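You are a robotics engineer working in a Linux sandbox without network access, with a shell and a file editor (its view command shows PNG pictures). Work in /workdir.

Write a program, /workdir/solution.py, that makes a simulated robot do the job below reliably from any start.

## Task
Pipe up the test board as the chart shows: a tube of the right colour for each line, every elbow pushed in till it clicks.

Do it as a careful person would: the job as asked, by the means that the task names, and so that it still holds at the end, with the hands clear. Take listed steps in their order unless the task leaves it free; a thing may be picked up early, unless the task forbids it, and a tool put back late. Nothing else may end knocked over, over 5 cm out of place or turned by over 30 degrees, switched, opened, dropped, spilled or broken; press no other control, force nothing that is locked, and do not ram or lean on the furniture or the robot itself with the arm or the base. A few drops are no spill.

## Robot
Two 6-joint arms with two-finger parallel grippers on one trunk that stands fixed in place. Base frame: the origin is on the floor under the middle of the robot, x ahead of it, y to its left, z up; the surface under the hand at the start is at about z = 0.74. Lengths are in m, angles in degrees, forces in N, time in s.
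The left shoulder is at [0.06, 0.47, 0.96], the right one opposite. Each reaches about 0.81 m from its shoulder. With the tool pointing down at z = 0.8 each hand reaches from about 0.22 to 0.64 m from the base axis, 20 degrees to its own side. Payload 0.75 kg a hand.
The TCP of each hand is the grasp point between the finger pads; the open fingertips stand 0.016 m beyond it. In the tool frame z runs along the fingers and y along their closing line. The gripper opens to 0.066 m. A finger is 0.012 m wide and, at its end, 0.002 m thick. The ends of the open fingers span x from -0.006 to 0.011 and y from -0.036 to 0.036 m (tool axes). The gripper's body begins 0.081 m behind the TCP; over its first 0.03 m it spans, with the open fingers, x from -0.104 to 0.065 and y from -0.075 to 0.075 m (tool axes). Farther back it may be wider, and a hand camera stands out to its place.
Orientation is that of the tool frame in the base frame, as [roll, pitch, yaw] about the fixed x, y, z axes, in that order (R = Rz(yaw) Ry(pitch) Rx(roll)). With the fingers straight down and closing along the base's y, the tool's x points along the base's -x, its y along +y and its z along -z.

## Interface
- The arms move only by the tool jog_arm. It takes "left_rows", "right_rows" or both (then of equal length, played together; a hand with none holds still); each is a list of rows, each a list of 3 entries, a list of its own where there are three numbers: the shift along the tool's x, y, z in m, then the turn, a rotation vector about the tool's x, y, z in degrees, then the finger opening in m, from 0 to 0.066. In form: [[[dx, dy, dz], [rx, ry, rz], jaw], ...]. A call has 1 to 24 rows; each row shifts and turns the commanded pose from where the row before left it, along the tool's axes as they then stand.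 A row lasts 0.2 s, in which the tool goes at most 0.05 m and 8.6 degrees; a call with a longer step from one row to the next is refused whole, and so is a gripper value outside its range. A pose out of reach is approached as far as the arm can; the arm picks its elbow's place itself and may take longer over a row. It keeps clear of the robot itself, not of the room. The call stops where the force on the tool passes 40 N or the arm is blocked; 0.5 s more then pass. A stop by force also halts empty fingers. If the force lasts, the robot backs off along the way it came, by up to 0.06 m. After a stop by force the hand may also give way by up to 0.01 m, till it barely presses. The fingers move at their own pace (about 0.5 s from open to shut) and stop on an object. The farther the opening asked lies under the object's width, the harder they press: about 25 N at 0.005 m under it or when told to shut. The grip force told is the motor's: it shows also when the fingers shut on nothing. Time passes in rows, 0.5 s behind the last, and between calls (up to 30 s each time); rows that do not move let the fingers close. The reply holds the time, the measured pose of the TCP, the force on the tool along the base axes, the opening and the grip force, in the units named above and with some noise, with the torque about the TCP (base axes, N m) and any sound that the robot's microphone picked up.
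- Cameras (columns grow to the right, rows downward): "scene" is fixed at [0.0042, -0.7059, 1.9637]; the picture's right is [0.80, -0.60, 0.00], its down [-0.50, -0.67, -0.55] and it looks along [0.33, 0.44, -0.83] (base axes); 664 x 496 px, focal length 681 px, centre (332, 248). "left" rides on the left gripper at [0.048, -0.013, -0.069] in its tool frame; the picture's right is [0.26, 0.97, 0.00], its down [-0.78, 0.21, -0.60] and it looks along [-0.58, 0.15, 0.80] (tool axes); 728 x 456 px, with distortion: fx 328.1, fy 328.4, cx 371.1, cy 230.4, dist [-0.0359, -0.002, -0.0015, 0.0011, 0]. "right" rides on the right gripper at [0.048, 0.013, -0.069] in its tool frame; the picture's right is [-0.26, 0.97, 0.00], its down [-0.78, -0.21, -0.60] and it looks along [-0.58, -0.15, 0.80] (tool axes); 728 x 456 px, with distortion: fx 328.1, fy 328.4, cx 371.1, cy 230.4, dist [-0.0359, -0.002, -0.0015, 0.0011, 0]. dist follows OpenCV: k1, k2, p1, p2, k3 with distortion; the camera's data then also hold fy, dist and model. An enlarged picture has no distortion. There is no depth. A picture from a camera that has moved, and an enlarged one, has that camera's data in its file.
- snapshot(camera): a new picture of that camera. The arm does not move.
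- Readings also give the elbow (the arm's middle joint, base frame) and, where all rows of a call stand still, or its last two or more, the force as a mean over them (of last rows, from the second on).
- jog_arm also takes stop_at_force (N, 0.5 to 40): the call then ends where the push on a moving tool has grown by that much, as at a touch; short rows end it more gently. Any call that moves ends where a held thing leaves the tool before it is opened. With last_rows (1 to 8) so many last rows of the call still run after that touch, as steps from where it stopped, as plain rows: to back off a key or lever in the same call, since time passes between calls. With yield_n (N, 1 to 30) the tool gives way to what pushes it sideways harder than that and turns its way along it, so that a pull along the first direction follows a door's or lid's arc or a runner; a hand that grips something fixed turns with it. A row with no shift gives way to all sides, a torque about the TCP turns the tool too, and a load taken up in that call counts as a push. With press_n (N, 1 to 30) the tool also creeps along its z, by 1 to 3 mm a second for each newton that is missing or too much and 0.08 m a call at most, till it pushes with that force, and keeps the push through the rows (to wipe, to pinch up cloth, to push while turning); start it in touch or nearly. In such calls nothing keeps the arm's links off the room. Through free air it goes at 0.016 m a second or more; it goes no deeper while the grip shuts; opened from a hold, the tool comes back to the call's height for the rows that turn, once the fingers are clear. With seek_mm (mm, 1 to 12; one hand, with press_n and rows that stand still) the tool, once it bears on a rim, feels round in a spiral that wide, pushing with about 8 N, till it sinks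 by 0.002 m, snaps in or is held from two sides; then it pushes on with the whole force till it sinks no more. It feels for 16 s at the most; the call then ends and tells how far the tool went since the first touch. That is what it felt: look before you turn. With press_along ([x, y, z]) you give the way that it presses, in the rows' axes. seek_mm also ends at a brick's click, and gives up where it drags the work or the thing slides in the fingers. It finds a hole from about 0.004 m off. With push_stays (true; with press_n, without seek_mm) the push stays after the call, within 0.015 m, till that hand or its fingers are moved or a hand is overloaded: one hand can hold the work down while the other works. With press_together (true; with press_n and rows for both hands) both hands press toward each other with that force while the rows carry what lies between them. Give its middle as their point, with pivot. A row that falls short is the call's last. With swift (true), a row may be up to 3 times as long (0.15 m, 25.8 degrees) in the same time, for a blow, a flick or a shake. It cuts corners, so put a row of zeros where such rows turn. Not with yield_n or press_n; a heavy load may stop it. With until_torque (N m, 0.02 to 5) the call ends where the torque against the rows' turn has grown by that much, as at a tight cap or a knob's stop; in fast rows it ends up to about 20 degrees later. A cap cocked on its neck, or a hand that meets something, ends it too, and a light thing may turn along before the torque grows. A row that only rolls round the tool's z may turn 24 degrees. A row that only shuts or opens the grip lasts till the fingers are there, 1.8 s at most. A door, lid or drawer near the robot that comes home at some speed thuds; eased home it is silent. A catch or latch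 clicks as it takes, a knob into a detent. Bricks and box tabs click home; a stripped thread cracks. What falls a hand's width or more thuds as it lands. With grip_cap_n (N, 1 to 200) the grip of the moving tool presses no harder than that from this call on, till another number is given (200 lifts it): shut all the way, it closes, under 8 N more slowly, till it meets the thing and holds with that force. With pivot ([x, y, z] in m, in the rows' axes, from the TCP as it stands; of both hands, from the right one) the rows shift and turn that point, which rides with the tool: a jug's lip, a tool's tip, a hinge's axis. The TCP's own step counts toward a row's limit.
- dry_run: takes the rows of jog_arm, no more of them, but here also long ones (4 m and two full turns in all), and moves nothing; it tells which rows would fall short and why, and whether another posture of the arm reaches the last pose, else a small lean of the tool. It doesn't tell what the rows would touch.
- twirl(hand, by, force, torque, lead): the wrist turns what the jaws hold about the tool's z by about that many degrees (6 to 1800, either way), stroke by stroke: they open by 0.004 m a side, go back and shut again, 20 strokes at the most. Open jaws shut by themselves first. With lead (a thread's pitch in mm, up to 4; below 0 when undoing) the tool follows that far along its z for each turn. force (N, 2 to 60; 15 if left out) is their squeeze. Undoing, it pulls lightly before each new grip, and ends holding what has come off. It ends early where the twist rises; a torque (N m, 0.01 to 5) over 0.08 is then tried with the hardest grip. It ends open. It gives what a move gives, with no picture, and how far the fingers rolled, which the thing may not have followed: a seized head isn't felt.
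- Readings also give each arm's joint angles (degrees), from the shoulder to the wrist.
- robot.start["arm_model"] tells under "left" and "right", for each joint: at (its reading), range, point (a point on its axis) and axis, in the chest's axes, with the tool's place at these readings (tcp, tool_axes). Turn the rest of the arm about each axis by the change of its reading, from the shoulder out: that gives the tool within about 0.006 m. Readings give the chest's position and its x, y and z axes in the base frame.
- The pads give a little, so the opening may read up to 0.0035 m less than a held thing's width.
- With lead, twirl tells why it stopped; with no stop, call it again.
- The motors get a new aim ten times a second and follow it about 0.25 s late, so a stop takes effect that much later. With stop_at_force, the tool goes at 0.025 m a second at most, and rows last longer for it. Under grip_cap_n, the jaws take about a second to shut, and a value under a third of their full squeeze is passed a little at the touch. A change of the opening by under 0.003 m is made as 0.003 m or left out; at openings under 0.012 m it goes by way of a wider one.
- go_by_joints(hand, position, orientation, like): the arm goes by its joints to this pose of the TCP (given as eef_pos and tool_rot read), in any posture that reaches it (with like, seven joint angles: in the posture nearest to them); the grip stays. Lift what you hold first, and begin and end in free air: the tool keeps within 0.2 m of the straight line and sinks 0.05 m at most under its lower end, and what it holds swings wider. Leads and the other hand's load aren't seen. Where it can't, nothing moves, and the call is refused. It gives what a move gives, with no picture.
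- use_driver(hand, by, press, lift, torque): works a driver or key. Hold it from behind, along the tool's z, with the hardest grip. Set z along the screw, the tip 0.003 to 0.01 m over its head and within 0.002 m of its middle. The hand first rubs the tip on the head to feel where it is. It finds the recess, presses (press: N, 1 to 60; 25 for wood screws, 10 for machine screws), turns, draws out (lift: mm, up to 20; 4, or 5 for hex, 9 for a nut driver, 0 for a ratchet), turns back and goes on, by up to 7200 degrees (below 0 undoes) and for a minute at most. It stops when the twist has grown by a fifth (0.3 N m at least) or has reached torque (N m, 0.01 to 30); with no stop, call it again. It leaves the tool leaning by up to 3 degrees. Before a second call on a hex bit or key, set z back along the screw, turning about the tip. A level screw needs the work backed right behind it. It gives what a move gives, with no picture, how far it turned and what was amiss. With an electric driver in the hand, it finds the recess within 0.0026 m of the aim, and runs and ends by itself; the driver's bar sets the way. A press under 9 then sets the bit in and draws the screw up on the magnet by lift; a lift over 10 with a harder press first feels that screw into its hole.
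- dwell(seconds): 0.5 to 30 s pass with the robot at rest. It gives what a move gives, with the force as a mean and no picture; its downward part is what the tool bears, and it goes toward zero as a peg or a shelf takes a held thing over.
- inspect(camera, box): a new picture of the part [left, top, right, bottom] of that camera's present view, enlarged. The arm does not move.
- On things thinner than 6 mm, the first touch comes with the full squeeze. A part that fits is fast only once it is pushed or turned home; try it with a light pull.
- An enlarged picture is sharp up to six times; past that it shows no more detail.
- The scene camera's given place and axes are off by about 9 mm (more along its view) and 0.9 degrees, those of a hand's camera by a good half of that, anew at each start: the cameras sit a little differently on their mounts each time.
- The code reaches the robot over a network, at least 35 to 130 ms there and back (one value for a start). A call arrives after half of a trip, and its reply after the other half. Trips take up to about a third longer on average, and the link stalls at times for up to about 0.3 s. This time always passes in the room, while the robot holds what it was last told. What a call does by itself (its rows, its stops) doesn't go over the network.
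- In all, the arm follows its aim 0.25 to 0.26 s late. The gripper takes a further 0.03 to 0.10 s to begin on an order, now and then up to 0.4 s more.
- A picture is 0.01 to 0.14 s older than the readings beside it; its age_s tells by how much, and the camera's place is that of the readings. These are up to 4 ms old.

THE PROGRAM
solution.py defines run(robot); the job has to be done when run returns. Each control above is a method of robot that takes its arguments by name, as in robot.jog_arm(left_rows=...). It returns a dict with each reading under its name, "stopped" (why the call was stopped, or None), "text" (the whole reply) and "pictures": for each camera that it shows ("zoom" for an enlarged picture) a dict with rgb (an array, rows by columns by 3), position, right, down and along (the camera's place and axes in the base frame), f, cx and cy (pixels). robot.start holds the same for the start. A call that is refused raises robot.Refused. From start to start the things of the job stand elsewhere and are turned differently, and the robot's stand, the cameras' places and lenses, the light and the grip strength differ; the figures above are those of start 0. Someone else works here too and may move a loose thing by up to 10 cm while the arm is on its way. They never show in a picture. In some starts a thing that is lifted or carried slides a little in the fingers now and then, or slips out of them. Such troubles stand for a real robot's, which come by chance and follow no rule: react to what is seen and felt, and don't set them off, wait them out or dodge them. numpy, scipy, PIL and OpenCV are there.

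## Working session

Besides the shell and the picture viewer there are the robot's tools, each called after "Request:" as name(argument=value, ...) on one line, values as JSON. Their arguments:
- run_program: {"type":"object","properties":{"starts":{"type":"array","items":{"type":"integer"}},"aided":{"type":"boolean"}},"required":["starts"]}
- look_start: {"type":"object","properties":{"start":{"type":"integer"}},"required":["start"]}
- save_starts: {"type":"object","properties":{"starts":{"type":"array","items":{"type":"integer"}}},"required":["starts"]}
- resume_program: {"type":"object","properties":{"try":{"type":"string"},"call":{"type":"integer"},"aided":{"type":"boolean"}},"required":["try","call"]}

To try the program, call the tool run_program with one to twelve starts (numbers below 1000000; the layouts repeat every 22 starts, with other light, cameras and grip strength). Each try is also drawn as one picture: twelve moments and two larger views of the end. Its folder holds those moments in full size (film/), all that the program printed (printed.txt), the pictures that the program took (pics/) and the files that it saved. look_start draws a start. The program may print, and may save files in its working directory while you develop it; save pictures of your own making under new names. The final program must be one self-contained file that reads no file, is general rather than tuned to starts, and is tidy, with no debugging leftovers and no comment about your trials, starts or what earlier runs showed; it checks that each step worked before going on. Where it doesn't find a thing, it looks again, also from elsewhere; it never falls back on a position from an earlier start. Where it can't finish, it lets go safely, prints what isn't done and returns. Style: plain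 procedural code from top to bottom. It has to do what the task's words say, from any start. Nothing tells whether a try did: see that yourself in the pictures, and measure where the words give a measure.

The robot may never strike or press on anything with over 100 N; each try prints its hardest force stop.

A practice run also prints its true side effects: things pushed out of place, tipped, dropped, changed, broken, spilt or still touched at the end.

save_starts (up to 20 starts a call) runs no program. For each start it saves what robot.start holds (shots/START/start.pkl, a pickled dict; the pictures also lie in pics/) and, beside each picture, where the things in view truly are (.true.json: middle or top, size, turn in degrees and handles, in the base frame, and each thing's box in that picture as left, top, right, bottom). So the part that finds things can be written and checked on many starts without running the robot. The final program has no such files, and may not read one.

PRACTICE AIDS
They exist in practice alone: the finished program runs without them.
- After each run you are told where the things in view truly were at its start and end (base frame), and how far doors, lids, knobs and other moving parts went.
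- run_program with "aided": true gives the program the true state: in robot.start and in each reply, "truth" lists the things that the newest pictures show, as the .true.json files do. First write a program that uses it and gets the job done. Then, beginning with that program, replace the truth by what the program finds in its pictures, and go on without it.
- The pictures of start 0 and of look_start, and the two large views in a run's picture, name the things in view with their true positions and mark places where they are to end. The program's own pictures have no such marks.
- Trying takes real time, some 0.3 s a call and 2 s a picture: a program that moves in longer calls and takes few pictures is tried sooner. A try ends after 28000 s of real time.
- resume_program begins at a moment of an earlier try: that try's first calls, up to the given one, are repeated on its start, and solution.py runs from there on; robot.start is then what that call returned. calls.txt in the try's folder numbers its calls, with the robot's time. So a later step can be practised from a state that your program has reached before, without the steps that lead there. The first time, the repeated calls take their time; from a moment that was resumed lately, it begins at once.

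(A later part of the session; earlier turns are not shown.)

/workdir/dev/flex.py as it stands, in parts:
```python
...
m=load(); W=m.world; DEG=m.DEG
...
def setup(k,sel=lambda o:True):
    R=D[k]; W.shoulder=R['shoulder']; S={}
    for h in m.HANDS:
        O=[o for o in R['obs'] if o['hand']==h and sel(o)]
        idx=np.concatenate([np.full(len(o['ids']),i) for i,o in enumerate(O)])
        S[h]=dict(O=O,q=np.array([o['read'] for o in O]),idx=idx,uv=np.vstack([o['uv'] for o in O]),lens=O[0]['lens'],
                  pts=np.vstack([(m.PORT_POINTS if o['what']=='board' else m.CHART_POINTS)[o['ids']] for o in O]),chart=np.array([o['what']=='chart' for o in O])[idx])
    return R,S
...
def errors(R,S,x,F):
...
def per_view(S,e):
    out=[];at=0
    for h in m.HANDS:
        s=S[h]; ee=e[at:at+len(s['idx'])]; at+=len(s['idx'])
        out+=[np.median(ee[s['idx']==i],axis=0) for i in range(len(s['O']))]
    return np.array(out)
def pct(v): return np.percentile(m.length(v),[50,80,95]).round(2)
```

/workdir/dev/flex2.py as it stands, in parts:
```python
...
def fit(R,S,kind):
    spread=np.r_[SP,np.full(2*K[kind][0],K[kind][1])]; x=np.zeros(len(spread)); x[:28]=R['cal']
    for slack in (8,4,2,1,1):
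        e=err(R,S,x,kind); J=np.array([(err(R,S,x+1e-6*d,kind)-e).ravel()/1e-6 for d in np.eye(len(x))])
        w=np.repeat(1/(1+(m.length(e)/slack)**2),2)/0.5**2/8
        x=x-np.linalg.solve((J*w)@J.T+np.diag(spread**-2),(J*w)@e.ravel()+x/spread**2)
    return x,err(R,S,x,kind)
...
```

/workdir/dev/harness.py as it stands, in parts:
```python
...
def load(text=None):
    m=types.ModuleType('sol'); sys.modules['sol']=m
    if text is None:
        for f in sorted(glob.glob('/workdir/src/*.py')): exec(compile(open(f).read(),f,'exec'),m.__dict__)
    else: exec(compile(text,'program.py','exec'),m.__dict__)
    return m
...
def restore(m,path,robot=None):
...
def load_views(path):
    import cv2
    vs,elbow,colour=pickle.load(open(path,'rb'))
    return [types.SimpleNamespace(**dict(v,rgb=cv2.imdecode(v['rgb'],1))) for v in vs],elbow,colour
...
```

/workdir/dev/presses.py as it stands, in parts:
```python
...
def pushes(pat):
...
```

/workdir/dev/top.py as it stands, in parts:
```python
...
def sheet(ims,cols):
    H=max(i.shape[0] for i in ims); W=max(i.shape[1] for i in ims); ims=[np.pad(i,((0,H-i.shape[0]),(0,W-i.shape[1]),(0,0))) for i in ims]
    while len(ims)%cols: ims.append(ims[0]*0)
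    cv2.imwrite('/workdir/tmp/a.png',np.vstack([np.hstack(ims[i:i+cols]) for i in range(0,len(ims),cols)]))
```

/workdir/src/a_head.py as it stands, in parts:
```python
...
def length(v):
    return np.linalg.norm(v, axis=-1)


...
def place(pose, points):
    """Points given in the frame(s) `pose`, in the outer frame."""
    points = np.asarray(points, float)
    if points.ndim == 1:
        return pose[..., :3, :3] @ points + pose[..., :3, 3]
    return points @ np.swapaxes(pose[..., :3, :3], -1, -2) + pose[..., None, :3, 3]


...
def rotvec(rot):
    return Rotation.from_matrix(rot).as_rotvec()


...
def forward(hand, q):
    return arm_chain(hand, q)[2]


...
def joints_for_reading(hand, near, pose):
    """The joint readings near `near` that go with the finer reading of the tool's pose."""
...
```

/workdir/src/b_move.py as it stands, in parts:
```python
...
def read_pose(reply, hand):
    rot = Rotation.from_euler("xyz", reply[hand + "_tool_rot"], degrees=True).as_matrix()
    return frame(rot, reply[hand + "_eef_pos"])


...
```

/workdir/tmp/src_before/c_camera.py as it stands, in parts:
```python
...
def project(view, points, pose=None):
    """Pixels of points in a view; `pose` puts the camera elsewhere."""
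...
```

```bash
cd /workdir; cat > tmp/t.py <<'EOT'
from flex2 import *
for k in D:
    R,S=setup(k); x,e=fit(R,S,'base'); y=x[35:].reshape(2,6); W0=pickle.load(open(sorted(glob.glob(f'/workdir/runs/{k}/cp*.pkl'))[0],'rb'))
    print(k[9:],*[np.r_[v[:2]/DEG,v[3:]*1000].round(1) for v in y],'z',round(x[3]*1000,1),'chart',(x[28:31]/DEG).round(1),round(x[34],3),W0['reply']['chest position'],W0['reply']['chest axes'][2])
s=pickle.load(open(glob.glob('/workdir/shots/*/start.pkl')[0],'rb')); print(s['arm_model']['left'])
EOT
dev/py tmp/t.py
```

```text
10 [-0.2 -0.2  3.3  3.4 -0.2] [ 0.1  0.6 -2.6 -1.2 -1.1] z 0.0 chart [ 0.1  0.  -0. ] 0.0 [0.0001, 0.0, 0.9599] [0.0, 0.0, 1.0]
110 [ 0.  -0.1 -1.6 -0.9  1.6] [-0.1  0.1  1.6 -0.4  1.3] z -0.0 chart [-0.   0.2  0.1] 0.001 [0.0001, -0.0003, 0.9599] [0.0, 0.0, 1.0]
112 [ 0.3 -0.3 -4.3 -2.7  1.6] [ 0.1  0.5  3.8 -0.1  0.7] z -0.0 chart [0.  0.4 0.2] 0.001 [-0.0001, -0.0001, 0.9599] [0.0, 0.0, 1.0]
12 [ 0.   0.1 -0.5  0.2  1. ] [ 0.2  0.1  1.9 -2.5 -1. ] z 0.0 chart [ 0.1 -0.4 -0.2] 0.001 [0.0, -0.0, 0.9601] [0.0, 0.0, 1.0]
19 [ 0.3  0.2 -2.1 -0.6  1.7] [ 0.1 -0.3  0.8 -4.1 -3.5] z 0.0 chart [ 0.1 -0.1 -0.2] -0.0 [-0.0, -0.0001, 0.96] [0.0, 0.0, 1.0]
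35 [-0.  -0.1  4.1  1.9  0.2] [-0.1  0.5 -3.   1.7  0.2] z 0.0 chart [ 0.1 -0.  -0.1] 0.002 [0.0001, 0.0, 0.9601] [0.0, 0.0, 1.0]
11 [ 0.2  0.5  0.6 -0.3  0.9] [-0.2 -0.1 -3.4  0.8  0.8] z -0.0 chart [0.1 0.7 0.4] 0.0 [-0.0001, -0.0001, 0.9598] [0.0, 0.0, 1.0]
111 [-0.   0.2 -0.4 -2.  -0.8] [-0.4 -0.2 -1.6  2.2  1.6] z -0.0 chart [0.  0.1 0.1] 0.0 [-0.0003, -0.0002, 0.96] [0.0, 0.0, 1.0]
113 [-0.1  0.2  0.5  1.  -0.5] [ 0.  -0.2  0.9 -1.6  1.7] z -0.0 chart [ 0.  0. -0.] 0.001 [-0.0001, 0.0001, 0.96] [0.0, 0.0, 1.0]
14 [ 0.1  0.3 -0.9 -0.2  0.5] [ 0.2  0.4  0.9 -1.5 -2.6] z 0.0 chart [ 0.1  0.1 -0. ] 0.001 [0.0001, 0.0, 0.96] [0.0, 0.0, 1.0]
27 [-0.2 -0.9  3.2  2.5 -0.1] [-0.2  0.2 -2.4 -0.2  0.3] z 0.0 chart [ 0.1 -0.3 -0.2] 0.001 [0.0, -0.0001, 0.96] [0.0, 0.0, 1.0]
9 [ 0.2  0.5 -4.7 -1.6 -2.1] [ 0.2  0.3  7.9 -3.9 -0.7] z 0.0 chart [0.3 0.2 0.1] 0.001 [-0.0001, 0.0, 0.96] [0.0, 0.0, 1.0]
{'at': [41.73, 11.71, 0.0, 82.83, -0.05, 86.45, 41.59], 'range': [[-175.0, 175.0], [-104.0, 70.0], [0.0, 0.0], [2.0, 178.0], [-175.0, 175.0], [-105.0, 126.0], [-175.0, 175.0]], 'point': [[0.06, 0.47, -0.048], [0.06, 0.47, 0.0], [0.06, 0.47, 0.0], [0.1489, 0.3907, 0.2817], [0.2977, 0.258, 0.2658], [0.3721, 0.1916, 0.2579], [0.3709, 0.1929, 0.1532]], 'axis': [[0.0, 0.0, -1.0], [0.6656, 0.7463, 0.0], [0.0, 0.0, 0.0], [0.6656, 0.7463, 0.0], [-0.744, 0.6635, 0.0792], [0.6656, 0.7463, 0.0009], [0.0123, -0.0123, 0.9998]], 'slides': [False, False, False, False, False, False, False], 'tcp': [0.3698, 0.1941, 0.0582], 'tool_axes': [[-0.9999, 0.0015, 0.0116], [0.0017, 0.9999, 0.0123], [-0.0115, 0.0123, -0.9999]]}
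```

```bash
cd /workdir; cat > tmp/t.py <<'EOT'
from flex import *
def chart_only(R,S,x):
    x=x.copy()
    for slack in (8,4,2,1,1):
        e=errors(R,S,x,()); J=np.array([(errors(R,S,x+1e-6*d,())-e).ravel()/1e-6 for d in np.eye(35)[28:34]])
        w=np.repeat(1/(1+(m.length(e)/slack)**2),2); x[28:34]-=np.linalg.solve((J*w)@J.T+np.eye(6),(J*w)@e.ravel())
    return x
rng=np.random.default_rng(0)
for k in D:
    R,S=setup(k); O=R['obs']
    first=[o for o in O if o['n']<=56 and o['what']=='board']
    ch=[o for h in m.HANDS for o in [o for o in O if o['what']=='chart' and o['hand']==h and o['n']>56 and len(o['ids'])>=10][:5]]
    ids=lambda L:{id(o) for o in L}
    res=[]
    for L in (first,first+ch):
        I=ids(L); R,S1=setup(k,lambda o:id(o) in I); x,_=fit(R,S1)
        I=ids(first+ch); R,S2=setup(k,lambda o:id(o) not in I); x=chart_only(R,S2,x); res.append(pct(per_view(S2,errors(R,S2,x,()))))
    print(k[9:],len(first),len(ch),*res)
EOT
dev/py tmp/t.py
```

```text
10 20 8 [2.11 3.39 4.08] [1.55 2.28 2.86]
110 20 10 [0.48 0.72 1.01] [0.36 0.59 0.87]
112 19 10 [1.13 1.75 2.32] [0.48 0.9  1.59]
12 20 5 [0.46 0.84 1.47] [0.51 0.71 1.18]
19 20 10 [1.23 2.19 4.41] [1.52 2.21 3.04]
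35 20 10 [1.3  1.85 2.18] [0.77 1.25 1.78]
11 20 10 [1.11 1.83 2.5 ] [0.96 1.39 2.  ]
111 20 10 [0.78 1.13 1.71] [0.36 0.64 1.01]
113 20 8 [0.74 1.18 1.86] [0.5  0.72 1.15]
14 21 8 [0.72 1.31 2.07] [0.71 1.   1.88]
27 20 10 [2.22 3.54 4.52] [1.06 1.59 2.24]
9 20 10 [1.37 2.21 3.91] [0.99 1.46 3.49]
```

```bash
cd /workdir; cat > dev/zooms.py <<'EOT'
"""zooms.py RUN start@call ...: the two newest refit views, whole, with the elbow drawn"""
import sys; from harness import *; import cv2
m=load(); ims=[]
for a in sys.argv[2:]:
    s,n=a.split('@'); f=[f for f in sorted(glob.glob(f'/workdir/runs/{sys.argv[1]}_start{s}/v*_refit.pkl')) if int(f.split('/v')[-1][:4])<=int(n)][-1]
    vs,elbow,colour=load_views(f)
    for v in (vs+vs)[:2]:
        im=v.rgb.copy()
        for p in m.project(v,m.place(elbow,np.array([[0,0,0.03],[0,0,0.044]]))): cv2.circle(im,p.astype(int).tolist(),4,(255,0,255),-1)
        cv2.putText(im,a+v.hand[0],(5,30),0,1.1,(255,0,255),2); ims.append(cv2.resize(im,(437,274),interpolation=cv2.INTER_AREA))
while len(ims)%4: ims.append(ims[0]*0)
cv2.imwrite('/workdir/tmp/a.png',np.vstack([np.hstack(ims[i:i+4]) for i in range(0,len(ims),4)])[...,::-1])
EOT
dev/py dev/zooms.py 035 10@1440 10@1700 14@1150 14@1600 11@3590 11@4570 35@2320 11@4280 19@2765 27@2205
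```

```text
(no output)
```

View /workdir/tmp/a.png

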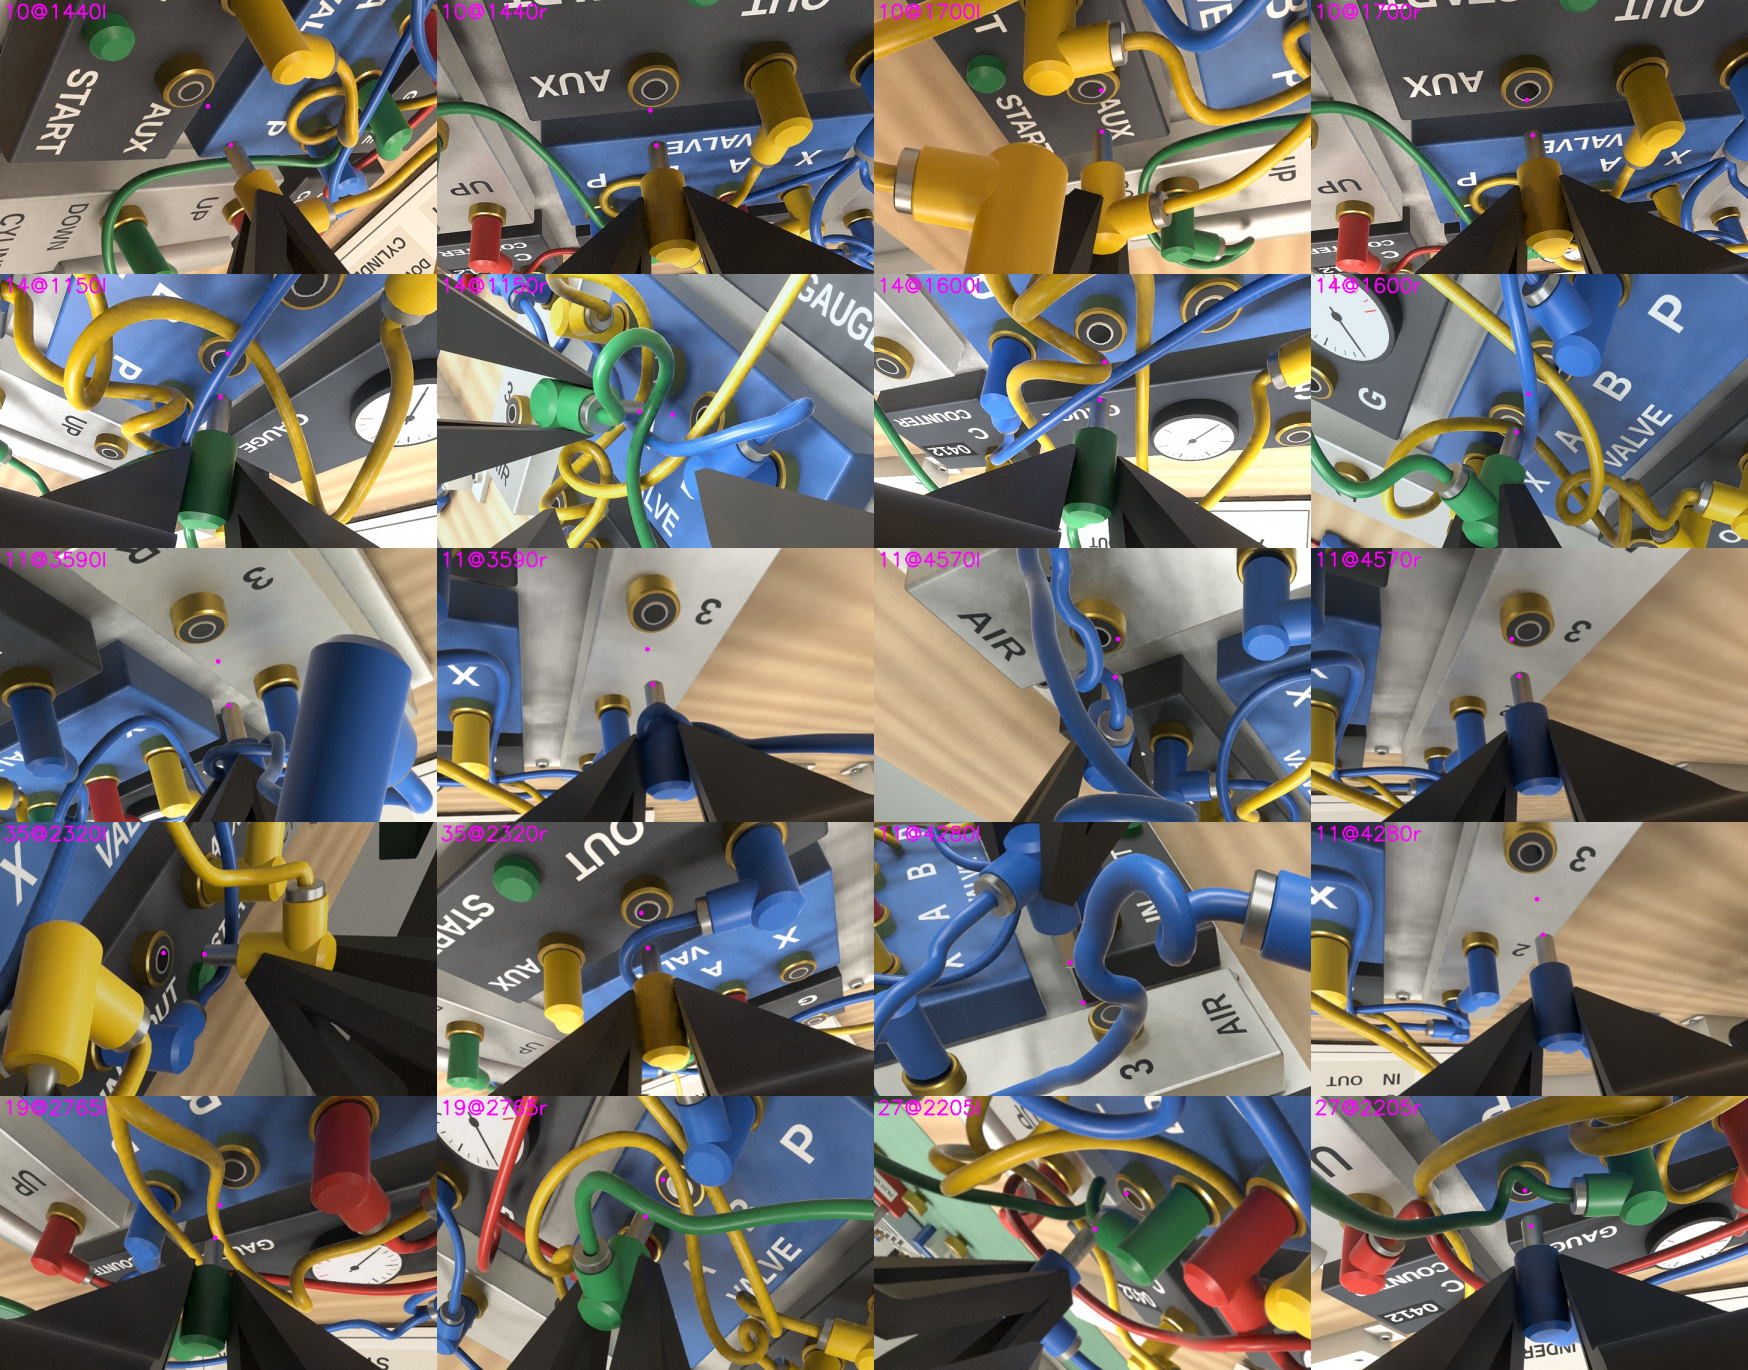

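```bash
cd /workdir; cat > dev/feel.py <<'EOT'
import sys; from presses import *
for a in sys.argv[2:]:
    s,r=a.split('@'); lo,hi=map(int,r.split('-'))
    for c in pushes(f'{sys.argv[1]}_start{s}'):
        if c['run'].endswith('t'+s) and lo<=c['n']<=hi: print(s,c['n'],f"{c['fit'][0]:.2f}",' | '.join(f"{p[2][0]:.0f},{p[2][1]:.0f},{p[2][2]:.1f}" for p in c['p']))
EOT
dev/py dev/feel.py 035 10@1390-1530 14@1095-1240 11@3540-3610 35@2270-2340| cut -c1-130
```

```text
10 1397 0.86 7,-4,-0.2 | 8,-5,-0.3 | 10,-4,-4.1
10 1404 0.86 2,4,-0.4 | 3,-3,-0.4 | 3,-4,-0.4 | 5,-2,-0.3 | 5,-2,-0.4 | 5,-2,-0.4
10 1416 0.86 6,-15,-3.7
10 1423 0.86 6,-4,-0.2 | 6,-4,-0.3 | 7,-3,-0.1 | 4,-7,-0.1 | 7,-4,-0.2 | 7,-4,-0.2
10 1433 0.86 15,-6,-3.2
10 1438 0.86 0,-0,-1.3 | 0,-0,-2.0 | -1,-1,-2.1 | 1,-0,-1.1 | 1,-1,-1.0 | 0,-3,-0.1
10 1450 0.88 1,-1,-0.5 | 2,-1,-1.1 | 2,0,-1.0 | 1,-1,-1.6 | 0,-2,-0.5 | 16,-6,-4.0
10 1470 0.48 12,-13,-3.3
10 1474 0.48 5,3,0.2 | 3,-4,0.2 | 6,-4,0.1 | 6,-5,0.2 | 5,-6,0.2 | 6,-5,0.2
10 1484 0.48 1,-6,0.1 | 5,-3,0.1 | 5,-4,0.2 | 5,-6,0.2 | 6,-5,0.3 | 7,-4,0.2
10 1496 0.76 7,-4,-0.2 | 7,-5,-0.2 | 7,-5,-0.2 | 7,-5,-0.4 | 7,-5,-0.4 | 6,-6,-0.4
10 1508 0.76 15,-6,-3.3
10 1512 0.76 4,-4,-0.5 | 4,-3,-0.5 | 5,-2,-0.6 | 7,-0,-0.5 | 6,-1,-0.4 | 4,-6,-0.3
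10 1524 0.81 6,-5,-1.5 | 7,-5,-1.5 | 7,-5,-1.6 | 8,-4,-1.6 | 8,-4,-1.6 | 6,-9,-1.7
14 1102 0.66 -1,10,-1.4 | 1,7,-1.8 | 4,2,-1.2 | 4,1,-1.3 | -2,6,-1.1 | -1,5,-1.4
14 1112 0.66 -3,2,-0.4 | -1,3,-1.2 | 0,1,-1.4 | 1,1,-1.6 | -2,10,-3.9
14 1126 0.75 2,2,1.2 | 1,3,-0.9 | 1,2,-0.9 | -1,2,-1.3 | -1,2,-1.5 | -0,2,-1.5
14 1135 0.75 5,6,-0.2 | 4,6,-1.1 | 4,3,-0.9 | 4,3,-0.9 | 1,5,-1.0 | -1,3,-1.0
14 1146 0.75 -3,6,-1.0 | -0,4,-1.0 | 3,1,-1.3 | 1,2,-0.9 | 1,2,-0.9 | 1,2,-0.9
14 1161 0.67 -2,3,-1.2 | -2,3,-1.2 | -1,3,-1.2 | -2,3,-1.1 | 1,3,-1.4 | 3,3,-1.2
14 1177 0.62 -0,3,-0.9 | -0,2,-1.1 | 0,2,-1.1 | 0,2,-1.1 | 1,1,-1.0 | -1,5,-1.3
14 1186 0.62 0,7,1.3 | 0,8,-2.2
14 1192 0.62 -4,2,-0.0 | -2,2,-1.1 | -1,1,-1.0 | -1,1,-1.0 | -1,1,-1.0 | -0,1,-1.3
14 1204 0.59 0,4,-0.2 | 1,3,-0.3 | 2,2,-0.3 | 0,3,-0.2 | 0,3,-0.2 | -1,4,-0.4
14 1216 0.59 3,7,-0.3 | 3,7,-0.4 | 3,5,-0.2 | 5,3,-0.4 | 4,3,-0.3 | 0,5,-0.4
14 1227 0.59 -3,8,-0.1 | -0,5,-0.5 | 1,3,-0.4 | 2,2,-0.4 | -2,4,-0.3 | 1,2,-0.3
14 1239 0.56 2,3,-1.0 | 1,3,-1.2 | 2,2,-1.0 | -0,2,-1.1 | 2,1,-1.1 | 1,3,-1.1
11 3544 0.56 9,7,4.0 | 5,-2,0.1 | 5,-2,0.2 | 4,-2,-0.0 | 6,1,0.7 | 6,-2,-0.1
11 3553 0.56 4,-4,4.0 | 5,-2,0.1 | 5,-1,-0.0 | 6,0,0.0 | 5,-3,0.0 | 5,-3,-0.1
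11 3565 0.57 9,-2,2.6 | 6,-1,1.9 | 5,-3,-0.1 | 5,-4,-0.3 | 5,0,0.3 | 3,-3,-0.2
11 3575 0.57 13,3,3.7 | 8,-3,-0.5 | 6,2,-0.2 | 5,-3,-0.1 | 7,0,0.6 | 4,-4,-0.4
11 3587 0.57 8,5,2.6 | 5,-2,-0.4 | 2,0,0.1 | 1,-1,-0.9 | 10,-2,0.3 | 6,-2,-0.4
11 3600 0.69 8,1,2.4 | 6,-1,-0.8 | 2,1,0.1 | 8,-8,-1.3 | 5,-6,-0.7 | 6,-3,-0.8
35 2272 0.83 1,4,0.5 | 1,1,-1.0 | 2,1,-0.8 | 2,1,-0.6 | 3,0,-0.8 | 2,0,-0.7
35 2284 0.83 -2,-6,1.5 | 3,4,-0.7 | 1,2,-0.7 | 0,2,-0.6 | 3,1,-0.1 | 2,1,0.2
35 2296 0.89 0,0,-1.9 | 0,0,-1.9 | 1,0,-2.0 | -1,-0,-2.1 | -1,0,-1.7 | 2,1,-1.8
35 2306 0.89 5,4,-0.7 | 2,1,-1.4 | 1,-0,-1.9 | 1,0,-1.5 | 3,-0,-1.1 | -0,0,-0.8
35 2316 0.89 0,3,-0.6 | 2,1,-0.9 | 1,1,-1.2 | 2,1,-1.2 | 1,1,-1.3 | 0,1,-1.2
35 2329 0.85 0,2,-1.1 | 1,1,-1.5 | 1,1,-1.8 | 1,1,-1.6 | 0,1,-1.5 | -0,1,-1.5
```

```bash
cd /workdir; cat > dev/drift.py <<'EOT'
from harness import *
m=load(); W=m.world; DEG=m.DEG
def recs(k):
    f=open(f'/workdir/runs/{k}/rec.pkl','rb'); out=[]
    try:
        while True: out.append(pickle.load(f))
    except EOFError: return out
def series(k,h):
    "calls at which this hand only shut/opened or stood still: lead and torque"
    restore(m,sorted(glob.glob(f'/workdir/runs/{k}/cp*.pkl'))[0]); rec=recs(k); out=[]
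    for a,b in zip(rec[:-1],rec[1:]):
        r=a['r']; q=m.joints_for_reading(h,np.delete(r[h+'_joint angles'],2)*DEG,m.read_pose(r,h))
        P=m.forward(h,q+np.vstack([np.zeros(6),1e-5*np.eye(6)]))
        J=np.hstack([P[1:,:3,3]-P[0,:3,3],m.rotvec(P[1:,:3,:3]@P[0,:3,:3].T)])/1e-5
        out.append((a['n'],q,b['cmd'][h]-q,J@np.r_[r[h+'_ft_force'],r[h+'_moment']],r['stopped'],h+'_rows' in a['kw'],m.sag(h,q)))
    return out
EOT
cat > tmp/t.py <<'EOT'
from drift import *
for k in ('035_start12','035_start10'):
  for h in m.HANDS:
    S=series(k,h); n=np.array([s[0] for s in S]); q,lead,tau,sag=(np.array([s[i] for s in S]) for i in (1,2,3,6)); ok=(n<1100)&(n>60)
    res=[]
    for j in range(6):
        A=np.c_[tau[:,j],np.ones(len(n)),sag[:,1]]; c=np.linalg.lstsq(A[ok],lead[ok,j],rcond=None)[0]; res.append((lead[:,j]-A@c)/DEG)
        print(f'K {-1/c[0]:.0f} c {c[1]/DEG:.2f} s {c[2]:.2f} sd {res[-1][ok].std():.2f};',end=' ')
    print(); res=np.array(res).T
    if k.endswith('10'):
        print([(s[0],s[4][:20],s[5]) for s in S if s[4]])
        for a in range(1000,2200,150): print(a,np.median(res[(n>=a)&(n<a+150)],axis=0).round(2))
EOT
dev/py tmp/t.py
```

```text
K 1939 c 0.81 s 0.99 sd 0.25; K 219 c -0.02 s 0.69 sd 0.46; K 425 c -0.14 s -1.12 sd 0.33; K 305 c -1.13 s -1.26 sd 0.48; K 1675 c -0.10 s 0.32 sd 0.38; K -95 c 0.93 s 1.25 sd 0.59; 
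K 4690 c 0.64 s 1.01 sd 0.23; K 224 c 0.11 s 0.93 sd 0.51; K 464 c -0.61 s -1.51 sd 0.44; K -4108 c -1.06 s -1.78 sd 0.47; K -6389 c 0.65 s 1.23 sd 0.35; K 100 c 0.86 s 1.34 sd 0.45; 
K 1218 c 0.04 s 0.05 sd 0.27; K 267 c 0.35 s 1.18 sd 0.48; K 334 c -0.98 s -1.75 sd 0.41; K 250 c -0.53 s -1.07 sd 0.39; K 3112 c 0.81 s 1.39 sd 0.32; K 112 c 0.14 s 0.10 sd 0.39; 
[(1159, 'stopped in row 19 (r', True)]
1000 [ 0.1  -0.13  0.   -0.06  0.39  0.27]
1150 [ 0.06 -0.34  0.71 -0.31 -0.27  0.13]
1300 [-0.03  0.27 -0.13  0.62 -0.36 -0.11]
1450 [-0.11  0.22 -0.09  0.19 -0.31  0.05]
1600 [-0.1   0.14  0.44  0.43 -0.42 -0.08]
1750 [ 0.07  0.13  0.09 -0.15 -0.47  0.22]
1900 [-0.08  0.3  -0.25 -0.14  0.12  0.18]
2050 [-0.06  0.31 -0.12  0.26  0.    0.06]
K -18507 c 0.39 s 0.85 sd 0.28; K 249 c 0.58 s 0.97 sd 0.52; K 322 c -1.18 s -1.63 sd 0.49; K -512 c -0.82 s -1.19 sd 0.57; K -7742 c 0.77 s 1.09 sd 0.45; K 18 c 0.16 s -0.02 sd 0.60; 
[(1159, 'stopped in row 19 (r', True)]
1000 [ 0.13  0.3  -0.4   0.01  0.16  0.06]
1150 [ 1.18 -0.75  1.51  1.02 -0.67 -0.97]
1300 [ 1.11 -0.27  0.55  0.51 -0.33  0.05]
1450 [ 1.31 -0.36  0.56  0.57 -0.44  0.1 ]
1600 [ 1.13 -0.24  0.47  0.76 -0.27 -0.1 ]
1750 [ 1.26 -0.82  0.99  0.72 -0.46 -0.02]
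1900 [ 0.74 -0.34  0.73  0.64  0.03 -0.3 ]
2050 [ 1.21 -0.31  1.2   0.79  0.39 -0.46]
```

```bash
cd /workdir; cat > tmp/t.py <<'EOT'
from drift import *
for d in sorted(glob.glob('/workdir/runs/035_start*')):
  k=d.split('/')[-1]; rec=recs(k)
  ev=[(a['n'],('B' if 'blocked' in a['r']['stopped'] else 'F' if 'force' in a['r']['stopped'] else 'L') if a['r']['stopped'] else 'R',''.join(h[0] for h in m.HANDS if h+'_rows' in a['kw'])) for a in rec if a['r']['stopped'] or any('out of reach' in key for key in a['r'])]
  cuts=[0]+[e[0] for e in ev]+[99999]; S={h:series(k,h) for h in m.HANDS}; out=[]
  for i,(a,b) in enumerate(zip(cuts[:-1],cuts[1:])):
    s='' if i==0 else f'{ev[i-1][1]}{ev[i-1][2]}'
    for h in m.HANDS:
        L=[x for x in S[h] if a<x[0]<b and x[5]]
        if len(L)>25:
            E=np.array([m.forward(h,x[1]+x[2])[:3,3]-m.forward(h,x[1]+x[6])[:3,3] for x in L]); s+=f' {h[0]}{m.length(np.median(E,axis=0)[:2])*1000:.0f}'
    out.append(s)
  print(k[9:],' |'.join(out))
print({a['r']['stopped'][18:] for a in rec if a['r']['stopped']}); print([key for a in rec for key in a['r'] if 'out of reach' in key][:2])
EOT
dev/py tmp/t.py | cut -c1-400; grep -h -A1 -B1 "blocked" runs/035_start10/log.txt | cut -c1-300
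```

```text
10  l1 r1 |Blr l1 r12
11  l1 r1 |Fl |Flr |Flr |Flr |Flr |Llr l2 r0 |Fl |Fl |Fl l4 r2 |Fl l5 r1 |Llr l2 r12 |Lr l1 r3
110  l2 r2 |Llr l1 r2 |Fr l1 r1 |Fr l4 r3 |Fl l0 r2 |Lr |Fr l1 r1 |Fr |Lr l3 r2 |Fr l5 r0
111  l1 r0 |Ll l1 r1 |Br |Br |Br l3 r4 |Fl l1 r3 |Fl |Ll l2 r4
112  l2 r1 |Rr l4 r1
113  l1 r2 |Fr l5 r4 |Rl l1 r7 |Fr l3 r2
12  l2 r1 |Rlr l1
14  l1 r1 |Fl l2 r1 |Lr l4 r1 |Fl l1 r1 |Fl l1 r3 |Fr |Flr |Flr |Flr |Llr |Fl l5 r3 |Fl l3 r4 |Fl l1 r5 |Fl |Flr |Llr l1 r2
19  l1 r0 |Fl |Flr |Flr |Flr l4 r1 |Fl |Fl |Fl |Fl |Fl |Fl l1 r3 |Fl |Fl |Fl |Fl |Ll l1 r4 |Fl |Flr |Flr l2 r2 |Fl l1 |Fl l1 r2
27  l2 r1 |Llr l3 r1 |Lr |Lr l7 |Rl l3 r3
35  l4 r3 |Ll l2 r3 |Fr |Fr l2 r3
9  l4 r1 |Fl
{'left hand): the force on the tool passed its limit at 40 N (the readings are from after the stop); the commanded pose is now the measured one'}
[]
[1157 1894s] == step {'left': 'body', 'right': 'stem'}  8
[1159 1904s]    reply: {'stopped': 'stopped in row 19 (right hand): the arm was blocked; the commanded pose is now the measured one', 'stopped in row 19 (right hand)': 'the arm was blocked; the commanded pose is now the measured one'}
[1159 1904s] SETBACK stopped in row 19 (right hand): the arm was blocked; the commanded pose is now the measured one
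[1159 1904s] == step {'left': 'body', 'right': 'stem'}  8
```

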